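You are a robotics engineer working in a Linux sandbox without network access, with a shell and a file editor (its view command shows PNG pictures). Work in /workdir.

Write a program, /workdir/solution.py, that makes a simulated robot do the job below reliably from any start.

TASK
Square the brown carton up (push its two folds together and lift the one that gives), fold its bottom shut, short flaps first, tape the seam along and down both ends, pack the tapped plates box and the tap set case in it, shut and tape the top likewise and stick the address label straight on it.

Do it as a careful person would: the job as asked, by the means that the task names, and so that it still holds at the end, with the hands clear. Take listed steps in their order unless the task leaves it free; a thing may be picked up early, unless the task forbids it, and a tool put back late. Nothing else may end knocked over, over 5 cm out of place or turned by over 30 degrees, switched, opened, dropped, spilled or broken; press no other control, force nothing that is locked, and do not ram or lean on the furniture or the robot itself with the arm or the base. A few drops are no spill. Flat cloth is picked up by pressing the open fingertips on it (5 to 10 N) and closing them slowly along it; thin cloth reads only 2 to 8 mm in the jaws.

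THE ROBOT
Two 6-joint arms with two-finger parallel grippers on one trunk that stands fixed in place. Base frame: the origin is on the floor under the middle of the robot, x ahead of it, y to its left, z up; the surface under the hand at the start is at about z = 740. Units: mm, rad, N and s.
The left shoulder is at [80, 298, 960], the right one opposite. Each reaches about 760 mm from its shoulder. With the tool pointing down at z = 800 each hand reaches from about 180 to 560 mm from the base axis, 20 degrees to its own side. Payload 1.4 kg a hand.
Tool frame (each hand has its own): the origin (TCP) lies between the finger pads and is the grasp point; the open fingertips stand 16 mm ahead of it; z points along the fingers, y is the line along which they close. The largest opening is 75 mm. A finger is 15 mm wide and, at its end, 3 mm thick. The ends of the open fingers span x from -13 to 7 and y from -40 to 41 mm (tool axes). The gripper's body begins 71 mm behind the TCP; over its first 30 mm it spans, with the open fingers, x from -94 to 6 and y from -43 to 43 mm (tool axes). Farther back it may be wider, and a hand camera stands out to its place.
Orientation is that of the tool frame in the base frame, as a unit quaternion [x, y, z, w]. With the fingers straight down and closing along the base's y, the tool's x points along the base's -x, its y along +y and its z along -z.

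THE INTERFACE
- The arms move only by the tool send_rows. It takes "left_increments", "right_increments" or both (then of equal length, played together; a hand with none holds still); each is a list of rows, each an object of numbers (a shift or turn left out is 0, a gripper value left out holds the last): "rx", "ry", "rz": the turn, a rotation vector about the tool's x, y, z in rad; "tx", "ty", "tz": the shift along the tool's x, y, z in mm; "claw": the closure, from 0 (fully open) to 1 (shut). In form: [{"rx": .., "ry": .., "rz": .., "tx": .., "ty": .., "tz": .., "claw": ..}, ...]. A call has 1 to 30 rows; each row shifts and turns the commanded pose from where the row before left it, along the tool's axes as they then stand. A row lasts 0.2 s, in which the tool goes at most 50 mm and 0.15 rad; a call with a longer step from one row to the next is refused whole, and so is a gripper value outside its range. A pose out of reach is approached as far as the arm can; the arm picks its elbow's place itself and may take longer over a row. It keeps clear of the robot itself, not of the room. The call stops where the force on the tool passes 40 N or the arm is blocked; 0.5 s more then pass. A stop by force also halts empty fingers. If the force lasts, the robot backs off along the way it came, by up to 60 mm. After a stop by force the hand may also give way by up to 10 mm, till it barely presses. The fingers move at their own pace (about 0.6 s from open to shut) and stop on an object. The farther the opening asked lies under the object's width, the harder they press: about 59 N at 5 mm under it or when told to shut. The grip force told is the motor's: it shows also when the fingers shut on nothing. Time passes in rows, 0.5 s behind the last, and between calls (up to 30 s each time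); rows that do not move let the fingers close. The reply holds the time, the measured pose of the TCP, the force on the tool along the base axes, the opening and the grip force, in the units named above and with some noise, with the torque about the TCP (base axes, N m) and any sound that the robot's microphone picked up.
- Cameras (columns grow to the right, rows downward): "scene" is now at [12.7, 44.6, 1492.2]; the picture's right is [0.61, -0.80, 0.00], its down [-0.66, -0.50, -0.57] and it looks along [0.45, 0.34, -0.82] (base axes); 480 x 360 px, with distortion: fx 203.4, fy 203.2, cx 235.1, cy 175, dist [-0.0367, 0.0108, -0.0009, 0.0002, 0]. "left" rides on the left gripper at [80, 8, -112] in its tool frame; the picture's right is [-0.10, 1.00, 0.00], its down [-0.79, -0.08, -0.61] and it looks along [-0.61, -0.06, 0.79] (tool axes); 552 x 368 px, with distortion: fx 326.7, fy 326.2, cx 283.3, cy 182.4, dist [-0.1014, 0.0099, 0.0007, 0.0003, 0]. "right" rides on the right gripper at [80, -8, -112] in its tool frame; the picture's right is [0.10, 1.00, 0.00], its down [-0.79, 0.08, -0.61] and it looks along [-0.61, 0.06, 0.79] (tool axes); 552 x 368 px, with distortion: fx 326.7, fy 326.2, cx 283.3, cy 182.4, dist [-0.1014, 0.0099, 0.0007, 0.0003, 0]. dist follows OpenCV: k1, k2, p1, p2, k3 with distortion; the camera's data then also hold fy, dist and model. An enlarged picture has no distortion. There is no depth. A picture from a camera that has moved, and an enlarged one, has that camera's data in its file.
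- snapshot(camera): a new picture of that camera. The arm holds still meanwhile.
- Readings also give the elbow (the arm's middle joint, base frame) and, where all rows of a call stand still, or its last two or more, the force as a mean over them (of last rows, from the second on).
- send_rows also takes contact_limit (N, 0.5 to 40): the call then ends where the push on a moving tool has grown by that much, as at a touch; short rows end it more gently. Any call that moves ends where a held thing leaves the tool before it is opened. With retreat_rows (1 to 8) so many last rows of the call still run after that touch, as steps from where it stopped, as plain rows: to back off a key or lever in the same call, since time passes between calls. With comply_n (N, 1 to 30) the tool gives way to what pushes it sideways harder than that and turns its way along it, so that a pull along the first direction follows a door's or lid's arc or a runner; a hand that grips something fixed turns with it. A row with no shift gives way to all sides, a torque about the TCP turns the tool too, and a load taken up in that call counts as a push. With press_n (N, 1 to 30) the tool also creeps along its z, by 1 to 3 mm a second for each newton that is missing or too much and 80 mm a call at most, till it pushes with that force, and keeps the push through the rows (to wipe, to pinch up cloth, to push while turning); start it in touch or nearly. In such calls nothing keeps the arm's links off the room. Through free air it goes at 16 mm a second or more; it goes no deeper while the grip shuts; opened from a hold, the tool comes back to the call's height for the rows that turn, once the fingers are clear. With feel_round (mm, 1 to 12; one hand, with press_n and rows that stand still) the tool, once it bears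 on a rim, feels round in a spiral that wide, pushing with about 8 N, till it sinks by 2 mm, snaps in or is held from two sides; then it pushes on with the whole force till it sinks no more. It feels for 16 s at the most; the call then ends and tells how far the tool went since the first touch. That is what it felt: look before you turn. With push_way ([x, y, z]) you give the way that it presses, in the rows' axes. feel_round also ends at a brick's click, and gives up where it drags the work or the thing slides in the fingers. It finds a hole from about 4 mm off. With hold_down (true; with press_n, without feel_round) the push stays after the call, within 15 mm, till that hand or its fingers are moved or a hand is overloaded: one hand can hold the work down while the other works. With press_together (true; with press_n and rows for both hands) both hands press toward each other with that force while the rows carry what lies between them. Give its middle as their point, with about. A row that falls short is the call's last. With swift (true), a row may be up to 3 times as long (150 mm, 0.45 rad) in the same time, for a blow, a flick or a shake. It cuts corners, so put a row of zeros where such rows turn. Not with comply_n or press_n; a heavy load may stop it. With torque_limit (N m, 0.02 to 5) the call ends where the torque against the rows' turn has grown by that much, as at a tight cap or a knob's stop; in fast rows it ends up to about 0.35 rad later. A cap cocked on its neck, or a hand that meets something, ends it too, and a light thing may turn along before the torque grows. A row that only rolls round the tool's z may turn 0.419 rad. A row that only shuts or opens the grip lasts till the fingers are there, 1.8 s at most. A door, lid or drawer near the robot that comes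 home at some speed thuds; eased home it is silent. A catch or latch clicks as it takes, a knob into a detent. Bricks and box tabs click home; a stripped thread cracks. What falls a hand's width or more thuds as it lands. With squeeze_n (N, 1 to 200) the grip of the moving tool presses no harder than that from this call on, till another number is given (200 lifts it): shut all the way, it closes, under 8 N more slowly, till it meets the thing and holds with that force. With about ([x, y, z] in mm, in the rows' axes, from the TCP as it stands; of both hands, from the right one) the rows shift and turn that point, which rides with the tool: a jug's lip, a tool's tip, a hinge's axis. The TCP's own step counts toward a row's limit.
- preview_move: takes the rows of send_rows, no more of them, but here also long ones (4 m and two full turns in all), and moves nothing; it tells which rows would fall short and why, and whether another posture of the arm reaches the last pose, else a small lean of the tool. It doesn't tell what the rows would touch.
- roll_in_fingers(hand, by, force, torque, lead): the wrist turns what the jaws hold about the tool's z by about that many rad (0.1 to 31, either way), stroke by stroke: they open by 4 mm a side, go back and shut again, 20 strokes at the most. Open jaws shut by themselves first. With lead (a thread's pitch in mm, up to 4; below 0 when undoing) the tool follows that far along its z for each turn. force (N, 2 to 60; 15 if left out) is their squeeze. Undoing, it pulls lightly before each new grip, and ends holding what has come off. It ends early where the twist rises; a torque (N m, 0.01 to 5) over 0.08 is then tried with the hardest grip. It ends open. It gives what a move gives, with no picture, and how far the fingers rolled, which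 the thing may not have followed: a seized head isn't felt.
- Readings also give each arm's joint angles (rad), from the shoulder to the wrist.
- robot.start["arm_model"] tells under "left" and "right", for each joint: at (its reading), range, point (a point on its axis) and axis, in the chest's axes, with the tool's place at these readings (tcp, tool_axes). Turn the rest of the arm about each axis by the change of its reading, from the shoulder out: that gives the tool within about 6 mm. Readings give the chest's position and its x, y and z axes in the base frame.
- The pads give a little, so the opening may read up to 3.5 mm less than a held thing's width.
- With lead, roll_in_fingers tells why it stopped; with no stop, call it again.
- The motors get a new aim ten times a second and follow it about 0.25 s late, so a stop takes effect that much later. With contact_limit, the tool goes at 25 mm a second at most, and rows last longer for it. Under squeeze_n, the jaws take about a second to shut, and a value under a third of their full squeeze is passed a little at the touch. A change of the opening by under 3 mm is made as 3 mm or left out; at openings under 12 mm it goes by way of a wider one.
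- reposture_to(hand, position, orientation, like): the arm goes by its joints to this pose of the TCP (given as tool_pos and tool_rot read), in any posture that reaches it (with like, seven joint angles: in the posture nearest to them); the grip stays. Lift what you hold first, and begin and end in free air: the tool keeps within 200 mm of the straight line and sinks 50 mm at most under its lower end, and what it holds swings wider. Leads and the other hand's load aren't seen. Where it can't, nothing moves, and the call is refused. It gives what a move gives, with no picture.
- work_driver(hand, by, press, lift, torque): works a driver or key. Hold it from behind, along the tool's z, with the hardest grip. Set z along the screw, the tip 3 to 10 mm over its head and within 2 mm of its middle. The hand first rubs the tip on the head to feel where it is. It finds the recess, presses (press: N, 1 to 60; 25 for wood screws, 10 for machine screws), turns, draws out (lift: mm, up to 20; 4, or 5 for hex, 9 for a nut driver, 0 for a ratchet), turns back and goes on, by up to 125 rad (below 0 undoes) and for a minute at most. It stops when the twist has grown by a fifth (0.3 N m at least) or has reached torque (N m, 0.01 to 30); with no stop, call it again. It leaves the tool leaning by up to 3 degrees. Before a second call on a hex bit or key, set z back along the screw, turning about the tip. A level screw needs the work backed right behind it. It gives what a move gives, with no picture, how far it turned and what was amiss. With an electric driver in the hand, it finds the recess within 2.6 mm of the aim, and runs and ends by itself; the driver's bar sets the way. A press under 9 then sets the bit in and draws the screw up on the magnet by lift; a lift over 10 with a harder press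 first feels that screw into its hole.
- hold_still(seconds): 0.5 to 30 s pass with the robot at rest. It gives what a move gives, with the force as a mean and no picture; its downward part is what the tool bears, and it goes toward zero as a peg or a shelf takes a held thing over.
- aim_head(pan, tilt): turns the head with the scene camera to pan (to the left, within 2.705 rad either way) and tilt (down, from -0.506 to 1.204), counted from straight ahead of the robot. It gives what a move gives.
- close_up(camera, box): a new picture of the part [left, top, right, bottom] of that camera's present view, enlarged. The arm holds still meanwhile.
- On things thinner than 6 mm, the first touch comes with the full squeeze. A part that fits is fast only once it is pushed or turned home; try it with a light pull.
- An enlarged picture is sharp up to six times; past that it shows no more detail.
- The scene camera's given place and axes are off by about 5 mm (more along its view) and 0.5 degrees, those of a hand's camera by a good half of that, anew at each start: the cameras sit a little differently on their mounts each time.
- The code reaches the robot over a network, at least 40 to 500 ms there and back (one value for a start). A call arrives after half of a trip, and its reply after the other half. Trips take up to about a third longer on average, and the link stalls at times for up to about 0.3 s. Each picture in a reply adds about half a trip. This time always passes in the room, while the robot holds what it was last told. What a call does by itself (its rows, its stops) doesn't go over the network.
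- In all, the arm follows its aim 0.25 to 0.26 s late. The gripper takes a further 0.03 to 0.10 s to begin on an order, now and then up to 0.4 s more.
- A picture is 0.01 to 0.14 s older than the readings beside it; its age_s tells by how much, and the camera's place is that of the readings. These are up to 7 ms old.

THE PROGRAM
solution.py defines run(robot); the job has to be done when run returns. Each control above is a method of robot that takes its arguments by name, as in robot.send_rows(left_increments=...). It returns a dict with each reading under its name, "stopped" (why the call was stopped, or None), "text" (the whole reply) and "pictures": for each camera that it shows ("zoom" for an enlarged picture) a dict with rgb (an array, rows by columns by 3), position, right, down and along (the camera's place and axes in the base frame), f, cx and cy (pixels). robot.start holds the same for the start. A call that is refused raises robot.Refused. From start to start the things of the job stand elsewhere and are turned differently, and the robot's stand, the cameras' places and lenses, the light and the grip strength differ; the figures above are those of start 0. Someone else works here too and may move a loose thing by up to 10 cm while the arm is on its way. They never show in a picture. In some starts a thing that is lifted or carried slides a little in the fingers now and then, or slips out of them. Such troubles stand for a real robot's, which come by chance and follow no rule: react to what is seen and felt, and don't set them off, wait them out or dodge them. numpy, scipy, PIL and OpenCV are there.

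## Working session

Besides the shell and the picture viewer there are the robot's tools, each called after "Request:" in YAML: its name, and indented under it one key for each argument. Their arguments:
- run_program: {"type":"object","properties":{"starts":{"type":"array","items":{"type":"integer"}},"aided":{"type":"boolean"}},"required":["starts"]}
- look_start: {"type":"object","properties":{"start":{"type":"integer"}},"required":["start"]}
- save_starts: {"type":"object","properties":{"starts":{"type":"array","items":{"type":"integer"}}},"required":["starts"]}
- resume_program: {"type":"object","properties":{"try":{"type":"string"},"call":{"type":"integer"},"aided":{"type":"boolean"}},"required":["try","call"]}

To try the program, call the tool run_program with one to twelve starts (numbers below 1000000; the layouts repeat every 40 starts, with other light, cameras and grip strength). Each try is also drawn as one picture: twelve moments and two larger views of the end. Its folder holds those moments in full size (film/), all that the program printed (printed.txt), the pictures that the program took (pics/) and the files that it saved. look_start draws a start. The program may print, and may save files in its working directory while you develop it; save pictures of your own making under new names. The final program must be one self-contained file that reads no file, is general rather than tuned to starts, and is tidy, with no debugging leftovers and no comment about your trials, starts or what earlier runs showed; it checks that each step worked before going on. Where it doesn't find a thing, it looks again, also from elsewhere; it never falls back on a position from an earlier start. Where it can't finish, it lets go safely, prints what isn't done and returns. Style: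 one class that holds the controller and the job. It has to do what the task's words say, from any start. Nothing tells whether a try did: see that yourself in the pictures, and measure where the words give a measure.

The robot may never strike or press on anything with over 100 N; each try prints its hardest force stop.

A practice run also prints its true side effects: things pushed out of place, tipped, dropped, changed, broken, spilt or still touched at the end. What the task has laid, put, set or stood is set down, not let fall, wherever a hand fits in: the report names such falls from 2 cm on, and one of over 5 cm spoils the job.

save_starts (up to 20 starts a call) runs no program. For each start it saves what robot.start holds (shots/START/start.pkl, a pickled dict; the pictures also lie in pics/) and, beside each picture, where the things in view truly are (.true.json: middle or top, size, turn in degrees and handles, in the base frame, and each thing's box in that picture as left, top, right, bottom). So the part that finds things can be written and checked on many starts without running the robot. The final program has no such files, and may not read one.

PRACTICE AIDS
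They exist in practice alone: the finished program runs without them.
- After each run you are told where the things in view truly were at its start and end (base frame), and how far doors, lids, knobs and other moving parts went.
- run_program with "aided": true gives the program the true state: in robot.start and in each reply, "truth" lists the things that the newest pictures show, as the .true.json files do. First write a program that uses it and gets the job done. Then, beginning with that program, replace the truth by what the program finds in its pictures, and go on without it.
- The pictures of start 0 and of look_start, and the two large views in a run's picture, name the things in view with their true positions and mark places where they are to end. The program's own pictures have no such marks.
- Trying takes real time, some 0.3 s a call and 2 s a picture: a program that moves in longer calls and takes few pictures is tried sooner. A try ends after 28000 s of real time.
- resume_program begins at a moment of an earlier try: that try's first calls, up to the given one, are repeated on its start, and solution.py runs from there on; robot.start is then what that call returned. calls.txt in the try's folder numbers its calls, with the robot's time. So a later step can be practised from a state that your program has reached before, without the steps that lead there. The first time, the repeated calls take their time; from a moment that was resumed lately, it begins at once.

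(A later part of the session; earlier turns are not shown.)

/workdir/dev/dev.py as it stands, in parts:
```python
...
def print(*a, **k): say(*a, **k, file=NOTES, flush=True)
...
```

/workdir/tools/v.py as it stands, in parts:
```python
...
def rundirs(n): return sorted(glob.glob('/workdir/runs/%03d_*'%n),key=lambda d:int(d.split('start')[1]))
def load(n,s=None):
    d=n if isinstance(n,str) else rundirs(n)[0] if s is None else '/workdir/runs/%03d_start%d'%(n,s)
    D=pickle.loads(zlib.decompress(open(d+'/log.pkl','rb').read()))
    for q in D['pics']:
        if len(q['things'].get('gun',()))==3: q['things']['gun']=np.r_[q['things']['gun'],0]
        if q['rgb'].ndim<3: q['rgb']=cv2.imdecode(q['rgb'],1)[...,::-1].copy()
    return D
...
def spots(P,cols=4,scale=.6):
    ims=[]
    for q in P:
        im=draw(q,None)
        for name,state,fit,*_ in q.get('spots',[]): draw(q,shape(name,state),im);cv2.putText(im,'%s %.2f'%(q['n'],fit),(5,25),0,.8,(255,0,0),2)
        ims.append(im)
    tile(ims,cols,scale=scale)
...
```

Request:
run_program:
  starts: [103,105,106,107,108,109,120,121,122,123,124,125]
  aided: true

```text
start 103: the program ran to its end; ended at 1370 s after 697 calls; force stops 0; side effects: none; picture: runs/100_start103/film.png
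truly, at the start (base frame, mm): brown carton middle [416.0, -9.0, 742.0], turned -99.0 degrees; tapped plates box middle [298.0, 342.0, 762.0], turned 5.0 degrees; brown carton inside top [377.0, -2.0, 813.0], turned -99.0 degrees; tap set case middle [380.0, 218.0, 754.0], turned -82.0 degrees; address label middle [537.0, 281.0, 815.0], turned -82.0 degrees; brown carton back bottom flap middle [313.0, -134.0, 751.0], turned to 0.0 degrees (shut 90.0, open 0.0); brown carton front bottom flap middle [336.0, 4.0, 742.0], turned to 0.0 degrees (shut 90.0, open 0.0); brown carton left bottom flap middle [345.0, 34.0, 748.0], turned to 0.0 degrees (shut 90.0, open 0.0); brown carton back wall middle [394.0, -147.0, 751.0], turned to 178.0 degrees (shut 90.0, open 0.0); brown carton left wall middle [421.0, 21.0, 748.0], turned to 2.0 degrees (shut 90.0, open 0.0); brown carton back top flap middle [474.0, -160.0, 751.0], turned to 0.0 degrees (shut 90.0, open 0.0); brown carton front top flap middle [496.0, -22.0, 742.0], turned to 0.0 degrees (shut 90.0, open 0.0); brown carton left top flap middle [497.0, 9.0, 748.0], turned to 0.0 degrees (shut 90.0, open 0.0); label feeder middle [563.0, 284.0, 777.0], turned -82.0 degrees; red tape gun middle [373.0, -349.0, 769.0], turned 5.0 degrees; leaflet middle [641.0, -80.0, 873.0], turned -90.0 degrees
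truly, at the end (base frame, mm): brown carton middle [436.0, 25.0, 787.0], turned -36.0 degrees; tapped plates box middle [359.0, -46.0, 769.0], turned -38.0 degrees; address label middle [409.0, -14.0, 835.0], turned -126.0 degrees
truly, parts that move: brown carton back bottom flap turns from 90 (shut) to 0 (open) degrees: 0 at the start, 0 to 90.4 on the way, 90 at the end; brown carton front bottom flap turns from 90 (shut) to 0 (open) degrees: 0 at the start, 0 to 90.4 on the way, 90 at the end; brown carton left bottom flap turns from 90 (shut) to 0 (open) degrees: 0 at the start, -1.5 to 100.8 on the way, 89.7 at the end; brown carton back wall turns from 90 (shut) to 0 (open) degrees: 178 at the start, 45 to 178 on the way, 92.6 at the end; brown carton left wall turns from 90 (shut) to 0 (open) degrees: 2 at the start, 2 to 135 on the way, 87.4 at the end; brown carton back top flap turns from 90 (shut) to 0 (open) degrees: 0 at the start, -0.3 to 90.4 on the way, 90.2 at the end; brown carton front top flap turns from 90 (shut) to 0 (open) degrees: 0 at the start, -0.4 to 90.4 on the way, 90.3 at the end; brown carton left top flap turns from 90 (shut) to 0 (open) degrees: 0 at the start, -0.5 to 97.4 on the way, 90 at the end
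DONE []

start 105: the program ran to its end; ended at 1335 s after 706 calls; force stops 0; side effects: none; picture: runs/100_start105/film.png
truly, at the start (base frame, mm): brown carton middle [496.0, -64.0, 742.0], turned -78.0 degrees; tapped plates box middle [435.0, 148.0, 762.0], turned 23.0 degrees; brown carton inside top [457.0, -72.0, 813.0], turned -78.0 degrees; tap set case middle [572.0, 143.0, 754.0], turned 63.0 degrees; address label middle [675.0, 213.0, 815.0], turned -92.0 degrees; brown carton front bottom flap middle [416.0, -80.0, 742.0], turned to 0.0 degrees (shut 90.0, open 0.0); brown carton left bottom flap middle [414.0, -50.0, 748.0], turned to 0.0 degrees (shut 90.0, open 0.0); brown carton back bottom flap middle [444.0, -217.0, 751.0], turned to 0.0 degrees (shut 90.0, open 0.0); brown carton left wall middle [490.0, -35.0, 748.0], turned to 2.0 degrees (shut 90.0, open 0.0); brown carton back wall middle [524.0, -201.0, 751.0], turned to 178.0 degrees (shut 90.0, open 0.0); thick washer middle [263.0, 451.0, 774.0], turned 0.0 degrees; brown carton left top flap middle [566.0, -19.0, 748.0], turned to 0.0 degrees (shut 90.0, open 0.0); brown carton front top flap middle [576.0, -48.0, 742.0], turned to 0.0 degrees (shut 90.0, open 0.0); brown carton back top flap middle [604.0, -185.0, 751.0], turned to 0.0 degrees (shut 90.0, open 0.0); label feeder middle [701.0, 212.0, 777.0], turned -92.0 degrees
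truly, at the end (base frame, mm): brown carton middle [442.0, 14.0, 787.0], turned -37.0 degrees; tapped plates box middle [366.0, -55.0, 769.0], turned -35.0 degrees; address label middle [416.0, -23.0, 836.0], turned -126.0 degrees
truly, parts that move: brown carton front bottom flap turns from 90 (shut) to 0 (open) degrees: 0 at the start, 0 to 90.4 on the way, 90 at the end; brown carton left bottom flap turns from 90 (shut) to 0 (open) degrees: 0 at the start, -1.3 to 100.6 on the way, 89.7 at the end; brown carton back bottom flap turns from 90 (shut) to 0 (open) degrees: 0 at the start, 0 to 90.4 on the way, 90 at the end; brown carton left wall turns from 90 (shut) to 0 (open) degrees: 2 at the start, 2 to 135 on the way, 88 at the end; brown carton back wall turns from 90 (shut) to 0 (open) degrees: 178 at the start, 45 to 178 on the way, 92 at the end; brown carton left top flap turns from 90 (shut) to 0 (open) degrees: 0 at the start, -0.4 to 96.1 on the way, 90 at the end; brown carton front top flap turns from 90 (shut) to 0 (open) degrees: 0 at the start, -0.4 to 90.4 on the way, 90.3 at the end; brown carton back top flap turns from 90 (shut) to 0 (open) degrees: 0 at the start, -0.3 to 90.4 on the way, 90.2 at the end
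DONE ['2#171 stopped in row 27 (left hand): the held thing']

start 106: the program ran to its end; ended at 1487 s after 736 calls; force stops 0; side effects: none; picture: runs/100_start106/film.png
truly, at the start (base frame, mm): brown carton middle [483.0, -60.0, 742.0], turned -91.0 degrees; tapped plates box middle [348.0, 145.0, 762.0], turned 64.0 degrees; brown carton inside top [443.0, -59.0, 813.0], turned -91.0 degrees; tap set case middle [500.0, 261.0, 754.0], turned 3.0 degrees; address label middle [622.0, 190.0, 815.0], turned -90.0 degrees; brown carton back bottom flap middle [400.0, -199.0, 751.0], turned to 0.0 degrees (shut 90.0, open 0.0); brown carton front bottom flap middle [401.0, -59.0, 742.0], turned to 0.0 degrees (shut 90.0, open 0.0); brown carton left bottom flap middle [406.0, -29.0, 748.0], turned to 0.0 degrees (shut 90.0, open 0.0); brown carton back wall middle [481.0, -200.0, 751.0], turned to 178.0 degrees (shut 90.0, open 0.0); brown carton left wall middle [483.0, -30.0, 748.0], turned to 2.0 degrees (shut 90.0, open 0.0); brown carton back top flap middle [562.0, -201.0, 751.0], turned to 0.0 degrees (shut 90.0, open 0.0); brown carton left top flap middle [561.0, -31.0, 748.0], turned to 0.0 degrees (shut 90.0, open 0.0); brown carton front top flap middle [564.0, -61.0, 742.0], turned to 0.0 degrees (shut 90.0, open 0.0); thick washer middle [213.0, 451.0, 774.0], turned 0.0 degrees; label feeder middle [648.0, 190.0, 777.0], turned -90.0 degrees; red tape gun middle [501.0, -426.0, 769.0], turned 10.0 degrees
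truly, at the end (base frame, mm): brown carton middle [455.0, 25.0, 787.0], turned -34.0 degrees; tapped plates box middle [382.0, -50.0, 769.0], turned 145.0 degrees; address label middle [429.0, -14.0, 835.0], turned -123.0 degrees
truly, parts that move: brown carton back bottom flap turns from 90 (shut) to 0 (open) degrees: 0 at the start, 0 to 90.4 on the way, 90 at the end; brown carton front bottom flap turns from 90 (shut) to 0 (open) degrees: 0 at the start, 0 to 90.4 on the way, 90 at the end; brown carton left bottom flap turns from 90 (shut) to 0 (open) degrees: 0 at the start, -2.2 to 100.1 on the way, 89.7 at the end; brown carton back wall turns from 90 (shut) to 0 (open) degrees: 178 at the start, 45 to 178 on the way, 92.6 at the end; brown carton left wall turns from 90 (shut) to 0 (open) degrees: 2 at the start, 2 to 135 on the way, 87.4 at the end; brown carton back top flap turns from 90 (shut) to 0 (open) degrees: 0 at the start, -1.1 to 90.4 on the way, 90.2 at the end; brown carton left top flap turns from 90 (shut) to 0 (open) degrees: 0 at the start, -0.2 to 98.6 on the way, 90 at the end; brown carton front top flap turns from 90 (shut) to 0 (open) degrees: 0 at the start, -0.5 to 90.4 on the way, 90.3 at the end
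DONE []

start 107: the program ran to its end; ended at 1318 s after 703 calls; force stops 0; side effects: none; picture: runs/100_start107/film.png
truly, at the start (base frame, mm): brown carton middle [393.0, 29.0, 742.0], turned -82.0 degrees; tapped plates box middle [382.0, 245.0, 762.0], turned 88.0 degrees; brown carton inside top [354.0, 24.0, 813.0], turned -82.0 degrees; tap set case middle [535.0, 288.0, 754.0], turned 84.0 degrees; address label middle [640.0, 291.0, 815.0], turned -104.0 degrees; brown carton back bottom flap middle [332.0, -120.0, 751.0], turned to 0.0 degrees (shut 90.0, open 0.0); brown carton front bottom flap middle [312.0, 18.0, 742.0], turned to 0.0 degrees (shut 90.0, open 0.0); brown carton left bottom flap middle [312.0, 49.0, 748.0], turned to 0.0 degrees (shut 90.0, open 0.0); brown carton back wall middle [412.0, -109.0, 751.0], turned to 178.0 degrees (shut 90.0, open 0.0); brown carton left wall middle [389.0, 59.0, 748.0], turned to 2.0 degrees (shut 90.0, open 0.0); brown carton back top flap middle [493.0, -98.0, 751.0], turned to 0.0 degrees (shut 90.0, open 0.0); brown carton front top flap middle [474.0, 41.0, 742.0], turned to 0.0 degrees (shut 90.0, open 0.0); brown carton left top flap middle [466.0, 70.0, 748.0], turned to 0.0 degrees (shut 90.0, open 0.0); label feeder middle [665.0, 284.0, 777.0], turned -104.0 degrees; red tape gun middle [513.0, -329.0, 769.0], turned 11.0 degrees; leaflet middle [706.0, -24.0, 873.0], turned -94.0 degrees
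truly, at the end (base frame, mm): brown carton middle [451.0, 19.0, 787.0], turned -36.0 degrees; tapped plates box middle [375.0, -53.0, 769.0], turned 147.0 degrees; address label middle [423.0, -23.0, 835.0], turned -126.0 degrees
truly, parts that move: brown carton back bottom flap turns from 90 (shut) to 0 (open) degrees: 0 at the start, 0 to 90.4 on the way, 90 at the end; brown carton front bottom flap turns from 90 (shut) to 0 (open) degrees: 0 at the start, 0 to 90.4 on the way, 90 at the end; brown carton left bottom flap turns from 90 (shut) to 0 (open) degrees: 0 at the start, -1.6 to 101.4 on the way, 89.7 at the end; brown carton back wall turns from 90 (shut) to 0 (open) degrees: 178 at the start, 45 to 178 on the way, 92.5 at the end; brown carton left wall turns from 90 (shut) to 0 (open) degrees: 2 at the start, 2 to 135 on the way, 87.5 at the end; brown carton back top flap turns from 90 (shut) to 0 (open) degrees: 0 at the start, -1 to 90.4 on the way, 90.2 at the end; brown carton front top flap turns from 90 (shut) to 0 (open) degrees: 0 at the start, -0.9 to 90.4 on the way, 90.3 at the end; brown carton left top flap turns from 90 (shut) to 0 (open) degrees: 0 at the start, -0.2 to 99.6 on the way, 90 at the end
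DONE []

start 108: the program ran to its end; ended at 1368 s after 689 calls; force stops 0; side effects: none; picture: runs/100_start108/film.png
truly, at the start (base frame, mm): brown carton middle [389.0, -7.0, 742.0], turned -94.0 degrees; tapped plates box middle [379.0, 233.0, 762.0], turned 95.0 degrees; brown carton inside top [349.0, -4.0, 813.0], turned -94.0 degrees; tap set case middle [517.0, 210.0, 754.0], turned -99.0 degrees; address label middle [647.0, 280.0, 815.0], turned -90.0 degrees; brown carton front bottom flap middle [307.0, -1.0, 742.0], turned to 0.0 degrees (shut 90.0, open 0.0); brown carton back bottom flap middle [298.0, -141.0, 751.0], turned to 0.0 degrees (shut 90.0, open 0.0); brown carton left bottom flap middle [313.0, 28.0, 748.0], turned to 0.0 degrees (shut 90.0, open 0.0); brown carton back wall middle [379.0, -146.0, 751.0], turned to 178.0 degrees (shut 90.0, open 0.0); brown carton left wall middle [391.0, 23.0, 748.0], turned to 2.0 degrees (shut 90.0, open 0.0); brown carton left top flap middle [468.0, 18.0, 748.0], turned to 0.0 degrees (shut 90.0, open 0.0); brown carton front top flap middle [470.0, -13.0, 742.0], turned to 0.0 degrees (shut 90.0, open 0.0); brown carton back top flap middle [460.0, -152.0, 751.0], turned to 0.0 degrees (shut 90.0, open 0.0); label feeder middle [673.0, 280.0, 777.0], turned -90.0 degrees; jig parts board middle [183.0, 615.0, 759.0], turned 0.0 degrees; drill bush middle [153.0, 615.0, 759.0], turned 0.0 degrees
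truly, at the end (base frame, mm): brown carton middle [441.0, 15.0, 787.0], turned -37.0 degrees; tapped plates box middle [363.0, -55.0, 769.0], turned -36.0 degrees; address label middle [414.0, -24.0, 835.0], turned -126.0 degrees
truly, parts that move: brown carton front bottom flap turns from 90 (shut) to 0 (open) degrees: 0 at the start, 0 to 90.4 on the way, 90 at the end; brown carton back bottom flap turns from 90 (shut) to 0 (open) degrees: 0 at the start, 0 to 90.4 on the way, 90 at the end; brown carton left bottom flap turns from 90 (shut) to 0 (open) degrees: 0 at the start, -1.5 to 100.6 on the way, 89.7 at the end; brown carton back wall turns from 90 (shut) to 0 (open) degrees: 178 at the start, 45 to 178 on the way, 92.6 at the end; brown carton left wall turns from 90 (shut) to 0 (open) degrees: 2 at the start, 2 to 135 on the way, 87.4 at the end; brown carton left top flap turns from 90 (shut) to 0 (open) degrees: 0 at the start, -0.5 to 98 on the way, 90 at the end; brown carton front top flap turns from 90 (shut) to 0 (open) degrees: 0 at the start, -0.6 to 90.4 on the way, 90.3 at the end; brown carton back top flap turns from 90 (shut) to 0 (open) degrees: 0 at the start, -0.3 to 90.4 on the way, 90.2 at the end
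DONE []

start 109: the program ran to its end; ended at 1555 s after 689 calls; force stops 0; side effects: none; picture: runs/100_start109/film.png
truly, at the start (base frame, mm): brown carton middle [494.0, -91.0, 742.0], turned -105.0 degrees; tapped plates box middle [445.0, 120.0, 762.0], turned -26.0 degrees; brown carton inside top [456.0, -81.0, 813.0], turned -105.0 degrees; tap set case middle [450.0, 320.0, 754.0], turned -38.0 degrees; address label middle [619.0, 197.0, 815.0], turned -75.0 degrees; brown carton front bottom flap middle [415.0, -70.0, 742.0], turned to 0.0 degrees (shut 90.0, open 0.0); brown carton back bottom flap middle [379.0, -205.0, 751.0], turned to 0.0 degrees (shut 90.0, open 0.0); brown carton left bottom flap middle [427.0, -42.0, 748.0], turned to 0.0 degrees (shut 90.0, open 0.0); brown carton back wall middle [458.0, -226.0, 751.0], turned to 178.0 degrees (shut 90.0, open 0.0); brown carton left wall middle [502.0, -62.0, 748.0], turned to 2.0 degrees (shut 90.0, open 0.0); brown carton left top flap middle [577.0, -82.0, 748.0], turned to 0.0 degrees (shut 90.0, open 0.0); brown carton front top flap middle [573.0, -113.0, 742.0], turned to 0.0 degrees (shut 90.0, open 0.0); brown carton back top flap middle [536.0, -248.0, 751.0], turned to 0.0 degrees (shut 90.0, open 0.0); label feeder middle [644.0, 204.0, 777.0], turned -75.0 degrees; red tape gun middle [477.0, -427.0, 769.0], turned 9.0 degrees; leaflet middle [733.0, -104.0, 873.0], turned -95.0 degrees
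truly, at the end (base frame, mm): brown carton middle [450.0, 21.0, 787.0], turned -35.0 degrees; tapped plates box middle [378.0, -54.0, 769.0], turned -35.0 degrees; address label middle [422.0, -19.0, 835.0], turned -125.0 degrees
truly, parts that move: brown carton front bottom flap turns from 90 (shut) to 0 (open) degrees: 0 at the start, 0 to 90.5 on the way, 90 at the end; brown carton back bottom flap turns from 90 (shut) to 0 (open) degrees: 0 at the start, -0.1 to 90.4 on the way, 90 at the end; brown carton left bottom flap turns from 90 (shut) to 0 (open) degrees: 0 at the start, -0.8 to 101 on the way, 89.7 at the end; brown carton back wall turns from 90 (shut) to 0 (open) degrees: 178 at the start, 45 to 178 on the way, 92.7 at the end; brown carton left wall turns from 90 (shut) to 0 (open) degrees: 2 at the start, 2 to 135 on the way, 87.3 at the end; brown carton left top flap turns from 90 (shut) to 0 (open) degrees: 0 at the start, -0.7 to 98 on the way, 90 at the end; brown carton front top flap turns from 90 (shut) to 0 (open) degrees: 0 at the start, -0.9 to 90.4 on the way, 90.3 at the end; brown carton back top flap turns from 90 (shut) to 0 (open) degrees: 0 at the start, -1.1 to 90.4 on the way, 90.2 at the end
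DONE []

start 120: the program ran to its end; ended at 1242 s after 751 calls; force stops 0; side effects: none; picture: runs/100_start120/film.png
truly, at the start (base frame, mm): tapped plates box middle [304.0, 335.0, 762.0], turned 59.0 degrees; brown carton inside top [429.0, 95.0, 813.0], turned -106.0 degrees; tap set case middle [484.0, 260.0, 754.0], turned 171.0 degrees; address label middle [638.0, 216.0, 815.0], turned -59.0 degrees; brown carton back bottom flap middle [350.0, -28.0, 751.0], turned to 0.0 degrees (shut 90.0, open 0.0); brown carton back wall middle [429.0, -51.0, 751.0], turned to 178.0 degrees (shut 90.0, open 0.0); brown carton front bottom flap middle [389.0, 106.0, 742.0], turned to 0.0 degrees (shut 90.0, open 0.0); brown carton left bottom flap middle [401.0, 134.0, 748.0], turned to 0.0 degrees (shut 90.0, open 0.0); brown carton back top flap middle [507.0, -73.0, 751.0], turned to 0.0 degrees (shut 90.0, open 0.0); brown carton left wall middle [475.0, 113.0, 748.0], turned to 2.0 degrees (shut 90.0, open 0.0); brown carton front top flap middle [545.0, 61.0, 742.0], turned to 0.0 degrees (shut 90.0, open 0.0); brown carton left top flap middle [550.0, 92.0, 748.0], turned to 0.0 degrees (shut 90.0, open 0.0); jig parts board middle [183.0, 615.0, 759.0], turned 0.0 degrees; label feeder middle [660.0, 229.0, 777.0], turned -59.0 degrees; jig base middle [-17.0, 545.0, 780.0], turned 0.0 degrees; red tape gun middle [500.0, -362.0, 769.0], turned 2.0 degrees
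truly, at the end (base frame, mm): brown carton middle [452.0, 25.0, 787.0], turned -35.0 degrees; tapped plates box middle [378.0, -46.0, 769.0], turned -38.0 degrees; address label middle [638.0, 216.0, 815.0], turned -59.0 degrees
truly, parts that move: brown carton back bottom flap turns from 90 (shut) to 0 (open) degrees: 0 at the start, 0 to 90.4 on the way, 90 at the end; brown carton back wall turns from 90 (shut) to 0 (open) degrees: 178 at the start, 45 to 178 on the way, 92.7 at the end; brown carton front bottom flap turns from 90 (shut) to 0 (open) degrees: 0 at the start, 0 to 90.4 on the way, 90 at the end; brown carton left bottom flap turns from 90 (shut) to 0 (open) degrees: 0 at the start, -1.1 to 100.9 on the way, 89.7 at the end; brown carton back top flap turns from 90 (shut) to 0 (open) degrees: 0 at the start, -0.7 to 90.4 on the way, 90.3 at the end; brown carton left wall turns from 90 (shut) to 0 (open) degrees: 2 at the start, 2 to 135 on the way, 87.3 at the end; brown carton front top flap turns from 90 (shut) to 0 (open) degrees: 0 at the start, -1.2 to 90.4 on the way, 90.3 at the end; brown carton left top flap turns from 90 (shut) to 0 (open) degrees: 0 at the start, -0.3 to 99.1 on the way, 90 at the end
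FAILED put the tape gun back ['14#634 stopped in row 17 (right hand): the held thin', '15#656 the gun is out of reach', '15#672 the gun is out of reach', '15#688 the gun is out of reach', '15#704 the gun is out of reach', '15#720 the gun is out of reach', '15#736 the gun is out of reach']

start 121: the program ran to its end; ended at 1465 s after 710 calls; force stops 0; side effects: none; picture: runs/100_start121/film.png
truly, at the start (base frame, mm): brown carton middle [423.0, -47.0, 742.0], turned -80.0 degrees; tapped plates box middle [333.0, 189.0, 762.0], turned -58.0 degrees; brown carton inside top [384.0, -54.0, 813.0], turned -80.0 degrees; tap set case middle [476.0, 280.0, 754.0], turned -118.0 degrees; address label middle [607.0, 229.0, 815.0], turned -92.0 degrees; brown carton left bottom flap middle [342.0, -31.0, 748.0], turned to 0.0 degrees (shut 90.0, open 0.0); brown carton front bottom flap middle [343.0, -61.0, 742.0], turned to 0.0 degrees (shut 90.0, open 0.0); brown carton left wall middle [418.0, -18.0, 748.0], turned to 2.0 degrees (shut 90.0, open 0.0); brown carton back bottom flap middle [366.0, -199.0, 751.0], turned to 0.0 degrees (shut 90.0, open 0.0); brown carton back wall middle [446.0, -185.0, 751.0], turned to 178.0 degrees (shut 90.0, open 0.0); brown carton left top flap middle [495.0, -5.0, 748.0], turned to 0.0 degrees (shut 90.0, open 0.0); brown carton front top flap middle [503.0, -34.0, 742.0], turned to 0.0 degrees (shut 90.0, open 0.0); brown carton back top flap middle [527.0, -172.0, 751.0], turned to 0.0 degrees (shut 90.0, open 0.0); red tape gun middle [431.0, -356.0, 769.0], turned 13.0 degrees; label feeder middle [633.0, 227.0, 777.0], turned -92.0 degrees; leaflet middle [695.0, -73.0, 873.0], turned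 -91.0 degrees
truly, at the end (base frame, mm): brown carton middle [444.0, 20.0, 787.0], turned -35.0 degrees; tapped plates box middle [367.0, -51.0, 769.0], turned -34.0 degrees; address label middle [419.0, -19.0, 835.0], turned -125.0 degrees
truly, parts that move: brown carton left bottom flap turns from 90 (shut) to 0 (open) degrees: 0 at the start, -2.2 to 101.5 on the way, 89.7 at the end; brown carton front bottom flap turns from 90 (shut) to 0 (open) degrees: 0 at the start, 0 to 90.4 on the way, 90 at the end; brown carton left wall turns from 90 (shut) to 0 (open) degrees: 2 at the start, 2 to 135 on the way, 88.4 at the end; brown carton back bottom flap turns from 90 (shut) to 0 (open) degrees: 0 at the start, 0 to 90.4 on the way, 90 at the end; brown carton back wall turns from 90 (shut) to 0 (open) degrees: 178 at the start, 45 to 178 on the way, 91.6 at the end; brown carton left top flap turns from 90 (shut) to 0 (open) degrees: 0 at the start, -0.1 to 98.6 on the way, 90 at the end; brown carton front top flap turns from 90 (shut) to 0 (open) degrees: 0 at the start, -1.3 to 90.4 on the way, 90.3 at the end; brown carton back top flap turns from 90 (shut) to 0 (open) degrees: 0 at the start, -0.1 to 90.4 on the way, 90.2 at the end
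DONE []

start 122: the program ran to its end; ended at 1546 s after 738 calls; force stops 0; side effects: none; picture: runs/100_start122/film.png
truly, at the start (base frame, mm): brown carton middle [378.0, -17.0, 742.0], turned -93.0 degrees; tapped plates box middle [326.0, 169.0, 762.0], turned -92.0 degrees; brown carton inside top [339.0, -15.0, 813.0], turned -93.0 degrees; tap set case middle [424.0, 304.0, 754.0], turned -127.0 degrees; address label middle [584.0, 254.0, 815.0], turned -79.0 degrees; brown carton front bottom flap middle [297.0, -13.0, 742.0], turned to 0.0 degrees (shut 90.0, open 0.0); brown carton left bottom flap middle [302.0, 17.0, 748.0], turned to 0.0 degrees (shut 90.0, open 0.0); brown carton back bottom flap middle [289.0, -153.0, 751.0], turned to 0.0 degrees (shut 90.0, open 0.0); brown carton left wall middle [380.0, 13.0, 748.0], turned to 2.0 degrees (shut 90.0, open 0.0); brown carton back wall middle [371.0, -157.0, 751.0], turned to 178.0 degrees (shut 90.0, open 0.0); brown carton left top flap middle [457.0, 9.0, 748.0], turned to 0.0 degrees (shut 90.0, open 0.0); brown carton front top flap middle [459.0, -22.0, 742.0], turned to 0.0 degrees (shut 90.0, open 0.0); brown carton back top flap middle [452.0, -161.0, 751.0], turned to 0.0 degrees (shut 90.0, open 0.0); label feeder middle [610.0, 259.0, 777.0], turned -79.0 degrees; thick washer middle [103.0, 501.0, 774.0], turned 0.0 degrees; red tape gun middle [451.0, -382.0, 769.0], turned 12.0 degrees
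truly, at the end (base frame, mm): brown carton middle [451.0, 17.0, 787.0], turned -37.0 degrees; tapped plates box middle [375.0, -50.0, 769.0], turned -34.0 degrees; address label middle [426.0, -20.0, 835.0], turned -126.0 degrees
truly, parts that move: brown carton front bottom flap turns from 90 (shut) to 0 (open) degrees: 0 at the start, 0 to 90.4 on the way, 90 at the end; brown carton left bottom flap turns from 90 (shut) to 0 (open) degrees: 0 at the start, -1.6 to 100.7 on the way, 89.7 at the end; brown carton back bottom flap turns from 90 (shut) to 0 (open) degrees: 0 at the start, -0.4 to 90.4 on the way, 90 at the end; brown carton left wall turns from 90 (shut) to 0 (open) degrees: 2 at the start, 2 to 135 on the way, 87.3 at the end; brown carton back wall turns from 90 (shut) to 0 (open) degrees: 178 at the start, 45 to 178 on the way, 92.7 at the end; brown carton left top flap turns from 90 (shut) to 0 (open) degrees: 0 at the start, -0.2 to 97.1 on the way, 90 at the end; brown carton front top flap turns from 90 (shut) to 0 (open) degrees: 0 at the start, -1.7 to 90.4 on the way, 90.3 at the end; brown carton back top flap turns from 90 (shut) to 0 (open) degrees: 0 at the start, -1.2 to 90.4 on the way, 90.2 at the end
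DONE ['2#177 stopped in row 1 (left hand): the held thing ']

start 123: the program ran to its end; ended at 1308 s after 696 calls; force stops 0; side effects: none; picture: runs/100_start123/film.png
truly, at the start (base frame, mm): brown carton middle [389.0, -120.0, 742.0], turned -83.0 degrees; tapped plates box middle [368.0, 230.0, 762.0], turned 86.0 degrees; brown carton inside top [349.0, -125.0, 813.0], turned -83.0 degrees; tap set case middle [467.0, 98.0, 754.0], turned -8.0 degrees; address label middle [495.0, 268.0, 815.0], turned -94.0 degrees; thick washer middle [213.0, 451.0, 774.0], turned 0.0 degrees; knurled thumb nut middle [213.0, 508.0, 773.0], turned 0.0 degrees; brown carton left bottom flap middle [308.0, -100.0, 748.0], turned to 0.0 degrees (shut 90.0, open 0.0); brown carton front bottom flap middle [308.0, -130.0, 742.0], turned to 0.0 degrees (shut 90.0, open 0.0); drill bush middle [213.0, 565.0, 759.0], turned 0.0 degrees; brown carton left wall middle [385.0, -90.0, 748.0], turned to 2.0 degrees (shut 90.0, open 0.0); jig parts board middle [183.0, 565.0, 759.0], turned 0.0 degrees; brown carton left top flap middle [462.0, -81.0, 748.0], turned to 0.0 degrees (shut 90.0, open 0.0); brown carton back bottom flap middle [325.0, -269.0, 751.0], turned to 0.0 degrees (shut 90.0, open 0.0); brown carton front top flap middle [469.0, -110.0, 742.0], turned to 0.0 degrees (shut 90.0, open 0.0); brown carton back wall middle [406.0, -259.0, 751.0], turned to 178.0 degrees (shut 90.0, open 0.0)
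truly, at the end (base frame, mm): brown carton middle [443.0, 21.0, 787.0], turned -36.0 degrees; tapped plates box middle [364.0, -48.0, 769.0], turned 145.0 degrees; address label middle [414.0, -16.0, 835.0], turned -126.0 degrees
truly, parts that move: brown carton left bottom flap turns from 90 (shut) to 0 (open) degrees: 0 at the start, -0.9 to 100.6 on the way, 89.7 at the end; brown carton front bottom flap turns from 90 (shut) to 0 (open) degrees: 0 at the start, 0 to 90.4 on the way, 90 at the end; brown carton left wall turns from 90 (shut) to 0 (open) degrees: 2 at the start, 2 to 135 on the way, 88.8 at the end; brown carton left top flap turns from 90 (shut) to 0 (open) degrees: 0 at the start, -0.3 to 98.5 on the way, 90 at the end; brown carton back bottom flap turns from 90 (shut) to 0 (open) degrees: 0 at the start, 0 to 90.4 on the way, 90 at the end; brown carton front top flap turns from 90 (shut) to 0 (open) degrees: 0 at the start, -1.3 to 90.4 on the way, 90.3 at the end; brown carton back wall turns from 90 (shut) to 0 (open) degrees: 178 at the start, 45 to 178 on the way, 91.2 at the end; brown carton back top flap turns from 90 (shut) to 0 (open) degrees: 0 at the start, -0.6 to 90.4 on the way, 90.2 at the end
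DONE []

start 124: the program ran to its end; ended at 1375 s after 704 calls; force stops 0; side effects: none; picture: runs/100_start124/film.png
truly, at the start (base frame, mm): brown carton middle [361.0, 48.0, 742.0], turned -57.0 degrees; tapped plates box middle [264.0, 300.0, 762.0], turned 23.0 degrees; brown carton inside top [327.0, 27.0, 813.0], turned -57.0 degrees; tap set case middle [441.0, 233.0, 754.0], turned 19.0 degrees; address label middle [570.0, 259.0, 815.0], turned -96.0 degrees; brown carton left bottom flap middle [279.0, 32.0, 748.0], turned to 0.0 degrees (shut 90.0, open 0.0); brown carton front bottom flap middle [292.0, 5.0, 742.0], turned to 0.0 degrees (shut 90.0, open 0.0); brown carton left wall middle [344.0, 74.0, 748.0], turned to 2.0 degrees (shut 90.0, open 0.0); brown carton back bottom flap middle [367.0, -113.0, 751.0], turned to 0.0 degrees (shut 90.0, open 0.0); brown carton back wall middle [436.0, -70.0, 751.0], turned to 178.0 degrees (shut 90.0, open 0.0); brown carton left top flap middle [410.0, 115.0, 748.0], turned to 0.0 degrees (shut 90.0, open 0.0); brown carton front top flap middle [429.0, 92.0, 742.0], turned to 0.0 degrees (shut 90.0, open 0.0); brown carton back top flap middle [504.0, -26.0, 751.0], turned to 0.0 degrees (shut 90.0, open 0.0); label feeder middle [596.0, 256.0, 777.0], turned -96.0 degrees; knurled thumb nut middle [103.0, 558.0, 773.0], turned 0.0 degrees; jig parts board middle [133.0, 615.0, 759.0], turned 0.0 degrees
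truly, at the end (base frame, mm): brown carton middle [445.0, 13.0, 787.0], turned -37.0 degrees; tapped plates box middle [368.0, -57.0, 769.0], turned -35.0 degrees; address label middle [417.0, -25.0, 835.0], turned -127.0 degrees
truly, parts that move: brown carton left bottom flap turns from 90 (shut) to 0 (open) degrees: 0 at the start, -1.3 to 100.3 on the way, 89.7 at the end; brown carton front bottom flap turns from 90 (shut) to 0 (open) degrees: 0 at the start, 0 to 90.4 on the way, 90 at the end; brown carton left wall turns from 90 (shut) to 0 (open) degrees: 2 at the start, 2 to 135 on the way, 88 at the end; brown carton back bottom flap turns from 90 (shut) to 0 (open) degrees: 0 at the start, 0 to 90.4 on the way, 90 at the end; brown carton back wall turns from 90 (shut) to 0 (open) degrees: 178 at the start, 45 to 178 on the way, 92 at the end; brown carton left top flap turns from 90 (shut) to 0 (open) degrees: 0 at the start, -0.7 to 97.8 on the way, 90 at the end; brown carton front top flap turns from 90 (shut) to 0 (open) degrees: 0 at the start, -0.3 to 90.4 on the way, 90.3 at the end; brown carton back top flap turns from 90 (shut) to 0 (open) degrees: 0 at the start, -0.7 to 90.4 on the way, 90.3 at the end
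DONE []

start 125: the program ran to its end; ended at 1509 s after 704 calls; force stops 0; side effects: none; picture: runs/100_start125/film.png
truly, at the start (base frame, mm): brown carton middle [443.0, -65.0, 742.0], turned -84.0 degrees; tapped plates box middle [319.0, 178.0, 762.0], turned 157.0 degrees; brown carton inside top [404.0, -69.0, 813.0], turned -84.0 degrees; tap set case middle [498.0, 132.0, 754.0], turned 133.0 degrees; address label middle [625.0, 240.0, 815.0], turned -73.0 degrees; brown carton front bottom flap middle [363.0, -74.0, 742.0], turned to 0.0 degrees (shut 90.0, open 0.0); brown carton left bottom flap middle [363.0, -44.0, 748.0], turned to 0.0 degrees (shut 90.0, open 0.0); brown carton back bottom flap middle [378.0, -213.0, 751.0], turned to 0.0 degrees (shut 90.0, open 0.0); brown carton left wall middle [440.0, -35.0, 748.0], turned to 2.0 degrees (shut 90.0, open 0.0); brown carton back wall middle [459.0, -204.0, 751.0], turned to 178.0 degrees (shut 90.0, open 0.0); brown carton left top flap middle [517.0, -26.0, 748.0], turned to 0.0 degrees (shut 90.0, open 0.0); brown carton front top flap middle [524.0, -56.0, 742.0], turned to 0.0 degrees (shut 90.0, open 0.0); brown carton back top flap middle [540.0, -195.0, 751.0], turned to 0.0 degrees (shut 90.0, open 0.0); label feeder middle [650.0, 247.0, 777.0], turned -73.0 degrees; red tape gun middle [478.0, -390.0, 769.0], turned 6.0 degrees; knurled thumb nut middle [153.0, 508.0, 773.0], turned 0.0 degrees
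truly, at the end (base frame, mm): brown carton middle [446.0, 18.0, 787.0], turned -37.0 degrees; tapped plates box middle [371.0, -56.0, 769.0], turned 145.0 degrees; address label middle [422.0, -19.0, 835.0], turned -126.0 degrees
truly, parts that move: brown carton front bottom flap turns from 90 (shut) to 0 (open) degrees: 0 at the start, 0 to 90.3 on the way, 90 at the end; brown carton left bottom flap turns from 90 (shut) to 0 (open) degrees: 0 at the start, -1.2 to 100.8 on the way, 89.7 at the end; brown carton back bottom flap turns from 90 (shut) to 0 (open) degrees: 0 at the start, -0.7 to 90.4 on the way, 90 at the end; brown carton left wall turns from 90 (shut) to 0 (open) degrees: 2 at the start, 2 to 135 on the way, 87.3 at the end; brown carton back wall turns from 90 (shut) to 0 (open) degrees: 178 at the start, 45 to 178 on the way, 92.7 at the end; brown carton left top flap turns from 90 (shut) to 0 (open) degrees: 0 at the start, -0.5 to 97.5 on the way, 90 at the end; brown carton front top flap turns from 90 (shut) to 0 (open) degrees: 0 at the start, -0.2 to 90.4 on the way, 90.3 at the end; brown carton back top flap turns from 90 (shut) to 0 (open) degrees: 0 at the start, -0.5 to 90.4 on the way, 90.3 at the end
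DONE []
```

```bash
cd /workdir && sed -n 13,24p runs/100_start120/notes.txt | cut -c1-200; python3 - <<'E'
exec(open('tools/v.py').read())
for d in rundirs(100):
    D=load(d);print(d[-3:],sum('drag' in l['who'] for l in D['log']),end=' | ')
D=load(100,120)
last=None
for i,l in enumerate(D['log']):
    t=[t for t in l.get('truth') or [] if 'gun' in t['name']]
    if t and 625<i<680 and t[0]['centre']!=last : print(i+1,l['who'][-3:],t[0]['centre'],t[0]['yaw'],t[0]['tilt'],t[0]['handles']);last=t[0]['centre']
P=[q for q in D['pics'] if 634<q['n']<=657]
print(len(P),[q['things'].get('gun') for q in D['pics'] if q['n']>657][0])
spots(P[:6],3,.8)
E
./show tape; ./show run_tape; grep -n "GRIP" prog/15_poses.py; ./show gun_grip
```

```text
key 13 #583 [413. -35. 787.] yaw 55 tilt 90 wall [87.3] [52, 52, 89, 94] 
  #634 ['tape', 'put', 'travel'] stopped in row 17 (right hand): the held thing left the tool; the commanded pose is now the measured one ['heard: thud']
  #634 tape:1743 put:1288 travel:1029 play:909 [413. -35. 787.] yaw 55 tilt 90 wall [] [90, 90, 90, 94] STALE
Trouble: stopped in row 17 (right hand): the held thing left the tool; the commanded pose is now the measured one
key 14 #649 [413. -35. 787.] yaw 55 tilt 90 wall [87.3] [90, 90, 90, 94] 
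  #656 return_gun:1677 find_gun:1637 turn_gun_over:1648 pick:1230 approach:1144 above:1224 [413. -35. 787.] yaw 55 tilt 90 wall []  STALE
Trouble: the gun is out of reach
  #672 return_gun:1677 find_gun:1637 turn_gun_over:1648 pick:1230 approach:1144 above:1224 [413. -35. 787.] yaw 55 tilt 90 wall []  STALE
Trouble: the gun is out of reach
  #688 return_gun:1677 find_gun:1637 turn_gun_over:1648 pick:1230 approach:1144 above:1224 [413. -35. 787.] yaw 55 tilt 90 wall []  STALE
Trouble: the gun is out of reach
  #704 return_gun:1677 find_gun:1637 turn_gun_over:1648 pick:1230 approach:1144 above:1224 [413. -35. 787.] yaw 55 tilt 90 wall []  STALE
103 0 | 105 0 | 106 0 | 107 0 | 108 0 | 109 0 | 120 0 | 121 0 | 122 0 | 123 0 | 124 0 | 125 0 | 627 ['run_tape', 'roll', 'move'] [260.0, 69.0, 952.0] -37.0 89 [[196.0, 117.0, 1003.0]]
628 ['run_tape', 'roll', 'move'] [261.0, 69.0, 911.0] -36.0 89 [[196.0, 116.0, 962.0]]
629 ['run_tape', 'roll', 'move'] [274.0, 62.0, 917.0] -36.0 89 [[215.0, 105.0, 978.0]]
630 ['run_tape', 'roll', 'move'] [255.0, 73.0, 1022.0] -38.0 89 [[202.0, 114.0, 1089.0]]
634 ['tape', 'put', 'travel'] [585.0, -371.0, 770.0] 144.0 174 [[651.0, -439.0, 766.0]]
635 ['let_go', 'relax', 'move'] [583.0, -383.0, 768.0] 149.0 174 [[654.0, -447.0, 761.0]]
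636 ['works', 'let_go', 'grip'] [583.0, -384.0, 767.0] 149.0 175 [[654.0, -447.0, 761.0]]
637 ['let_go', 'relax', 'move'] [584.0, -383.0, 767.0] 148.0 176 [[654.0, -447.0, 761.0]]
638 ['works', 'let_go', 'grip'] [584.0, -384.0, 767.0] 148.0 176 [[654.0, -448.0, 761.0]]
639 ['works', 'let_go', 'move'] [583.0, -386.0, 767.0] 148.0 175 [[653.0, -449.0, 761.0]]
640 ['let_go', 'stand_clear', 'travel'] [582.0, -388.0, 768.0] 148.0 174 [[652.0, -451.0, 761.0]]
641 ['let_go', 'stand_clear', 'renew_aim'] [582.0, -388.0, 767.0] 148.0 175 [[653.0, -452.0, 761.0]]
642 ['works', 'let_go', 'move'] [583.0, -387.0, 767.0] 148.0 176 [[653.0, -451.0, 761.0]]
644 ['let_go', 'stand_clear', 'renew_aim'] [583.0, -388.0, 767.0] 148.0 176 [[653.0, -452.0, 761.0]]
645 ['view', 'picture', 'picture'] [582.0, -389.0, 767.0] 148.0 175 [[652.0, -453.0, 761.0]]
646 ['view', 'picture', 'picture'] [583.0, -388.0, 767.0] 148.0 176 [[653.0, -452.0, 761.0]]
647 ['view', 'picture', 'picture'] [583.0, -389.0, 767.0] 148.0 176 [[653.0, -453.0, 761.0]]
650 ['find', 'stand_clear', 'travel'] [581.0, -394.0, 767.0] 147.0 175 [[650.0, -459.0, 761.0]]
651 ['find', 'stand_clear', 'renew_aim'] [582.0, -393.0, 767.0] 147.0 176 [[651.0, -458.0, 761.0]]
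653 ['view', 'picture', 'picture'] [581.0, -395.0, 767.0] 147.0 175 [[650.0, -460.0, 761.0]]
654 ['view', 'picture', 'picture'] [581.0, -394.0, 767.0] 147.0 176 [[651.0, -459.0, 761.0]]
655 ['view', 'picture', 'picture'] [580.0, -395.0, 768.0] 147.0 174 [[650.0, -460.0, 761.0]]
656 ['view', 'picture', 'picture'] [581.0, -395.0, 767.0] 147.0 175 [[650.0, -460.0, 761.0]]
657 ['let_go', 'relax', 'move'] [582.0, -394.0, 767.0] 147.0 176 [[651.0, -459.0, 761.0]]
658 ['works', 'let_go', 'grip'] [581.0, -396.0, 767.0] 147.0 175 [[649.0, -462.0, 761.0]]
659 ['let_go', 'relax', 'move'] [580.0, -397.0, 767.0] 147.0 174 [[649.0, -462.0, 761.0]]
660 ['works', 'let_go', 'grip'] [581.0, -397.0, 767.0] 147.0 175 [[649.0, -463.0, 761.0]]
662 ['let_go', 'stand_clear', 'travel'] [581.0, -398.0, 767.0] 147.0 176 [[649.0, -463.0, 761.0]]
663 ['let_go', 'stand_clear', 'renew_aim'] [580.0, -399.0, 767.0] 147.0 175 [[649.0, -464.0, 761.0]]
664 ['works', 'let_go', 'move'] [581.0, -399.0, 767.0] 147.0 176 [[649.0, -464.0, 761.0]]
665 ['let_go', 'stand_clear', 'travel'] [580.0, -399.0, 767.0] 146.0 175 [[648.0, -465.0, 761.0]]
666 ['let_go', 'stand_clear', 'renew_aim'] [581.0, -399.0, 767.0] 146.0 176 [[649.0, -465.0, 761.0]]
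668 ['view', 'picture', 'picture'] [580.0, -400.0, 767.0] 146.0 175 [[648.0, -466.0, 761.0]]
669 ['view', 'picture', 'picture'] [580.0, -399.0, 767.0] 146.0 176 [[648.0, -466.0, 761.0]]
670 ['view', 'picture', 'picture'] [580.0, -400.0, 767.0] 146.0 176 [[648.0, -466.0, 761.0]]
671 ['view', 'picture', 'picture'] [581.0, -399.0, 767.0] 146.0 176 [[649.0, -466.0, 761.0]]
672 ['view', 'picture', 'picture'] [580.0, -400.0, 767.0] 146.0 176 [[648.0, -466.0, 761.0]]
676 ['works', 'let_go', 'grip'] [579.0, -402.0, 767.0] 146.0 175 [[646.0, -468.0, 760.0]]
678 ['let_go', 'stand_clear', 'travel'] [580.0, -401.0, 767.0] 146.0 176 [[647.0, -468.0, 761.0]]
9 [ 548.4 -373.4  146.2  180. ]
    def tape(self):
        lower = self.things['carton'][LOWER]
        for _ in range(3):
            self.find('carton', [form(upper=(fold, fold, 90, 90), lower=lower) for fold in (LONG_REST, 90)])
            shut = self.taped()
            self.things['carton'][UPPER][:2] = 90 if shut else LONG_REST
            if shut:
                return
            self.take_gun()
            self.run_tape()
            self.put(R, self.gun_rest())
        raise RuntimeError('the tape has a gap')

    def run_tape(self):
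        """Rolls the tape up one end of the carton, along the seam and down the other end, and cuts it."""
        def gun(along, height, slope, ahead=0, down=0):
            return self.holding(R, gun_on(state, along, height, slope), rz(state[2]) @ (0, ahead, -down))

        def roll(*stations, speed=30):
            """Gives how far along the seam and how high the roller has got."""
            self.heard = ''
            self.move({R: [gun(*station) for station in stations]}, speed)
            return (inv(lid(state)) @ self.tool(R) @ inv(self.held[R][1]))[1:3, 3]

        wall = HALF_LENGTH + CARD / 2 + ROLLER
        state = self.approach('carton', lambda state: {L: seam_hold(state, 65)}, 50)
        self.move({L: seam_hold(state, 40, 2)}, 40)
        self.bear_down(L, lambda force: seam_hold(state, 3, force), 20)
        self.travel(R, gun(-wall - 20, 0, 96))
        roll((-wall - 20, -58, 96), speed=80)
        roll((-wall, -58, 96, 7.5))
        roll((-wall, -12, 96, 7.5))
        lag = -88 - roll((-wall, -2, 96, 1), (-wall, 32, 96), (-88, 32, 95))[0]
        _, level = roll((lag - 88, 32, 95), (lag - 88, ROLLER, 95), (lag - 92, ROLLER, 95, 0, 9))
        if level < -3:
            raise RuntimeError('the roller does not get onto the carton')
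        roll((lag - 45, level, 95, 0, 7.5))
        self.move({L: [seam_hold(state, 0), shifted(seam_hold(state, 45), rz(state[2]) @ LEFT * 40)]}, 80)
        self.travel(L, side_hold(state, 35), 24)
        self.move({L: side_hold(state, 0)}, 40)
        self.bear_down(L, lambda force: side_hold(state, 0, force), 24)
        lag = 85 - roll((0, level, 85, 0, 7.5), (50, level, 65, 0, 7.5), (85, level, 54, 0, 7.5))[0]
        roll((lag + 104, level, 47, 0, 7.5), (lag + 112, level - 2, 45, 0, 3))
        for out in (12, 22, 32):
            if roll((wall + out, level - 8, 43), (wall + out, level - 28, 43))[1] < level - 15:
                break
        else:
            raise RuntimeError("the roller does not get over the carton's edge")
        face = roll((wall, level - 28, 43, -2))[0]
        end = 2 * level - 95 - roll((face, level - 27, 43, -6.5))[1]
        roll((face, end, 43, -6.5), speed=20)
        for slope in (50, 58, 66, 74):
            roll((face, end, slope, -3))
            if 'snap' in self.heard:
                break
        roll((wall + 35, -58, 55), (wall + 35, 45, 55), speed=80)
        self.move({L: [side_hold(state, 0), side_hold(state, 35)]}, 60)
        state[UPPER] = 90
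        self.stand_clear(L)

6:GRIP_WIDTH = {'gun': 22, **{name: size[1] for name, size in ITEMS.items()}}
28:CARRYING_GRIPS = [gun_grip(35, pitch, end) for end in (0, 180) for pitch in (0, 15, -15, 30)]
29:TAPING_GRIP = gun_grip(42, 28, 180)
def gun_grip(along, pitch, end):
    """The tool's pose in the gun's frame; at the end 180 the camera's side is toward the roller."""
    return pose((along - 235, 33, -3), ry(180 - pitch) @ rz(end))
```

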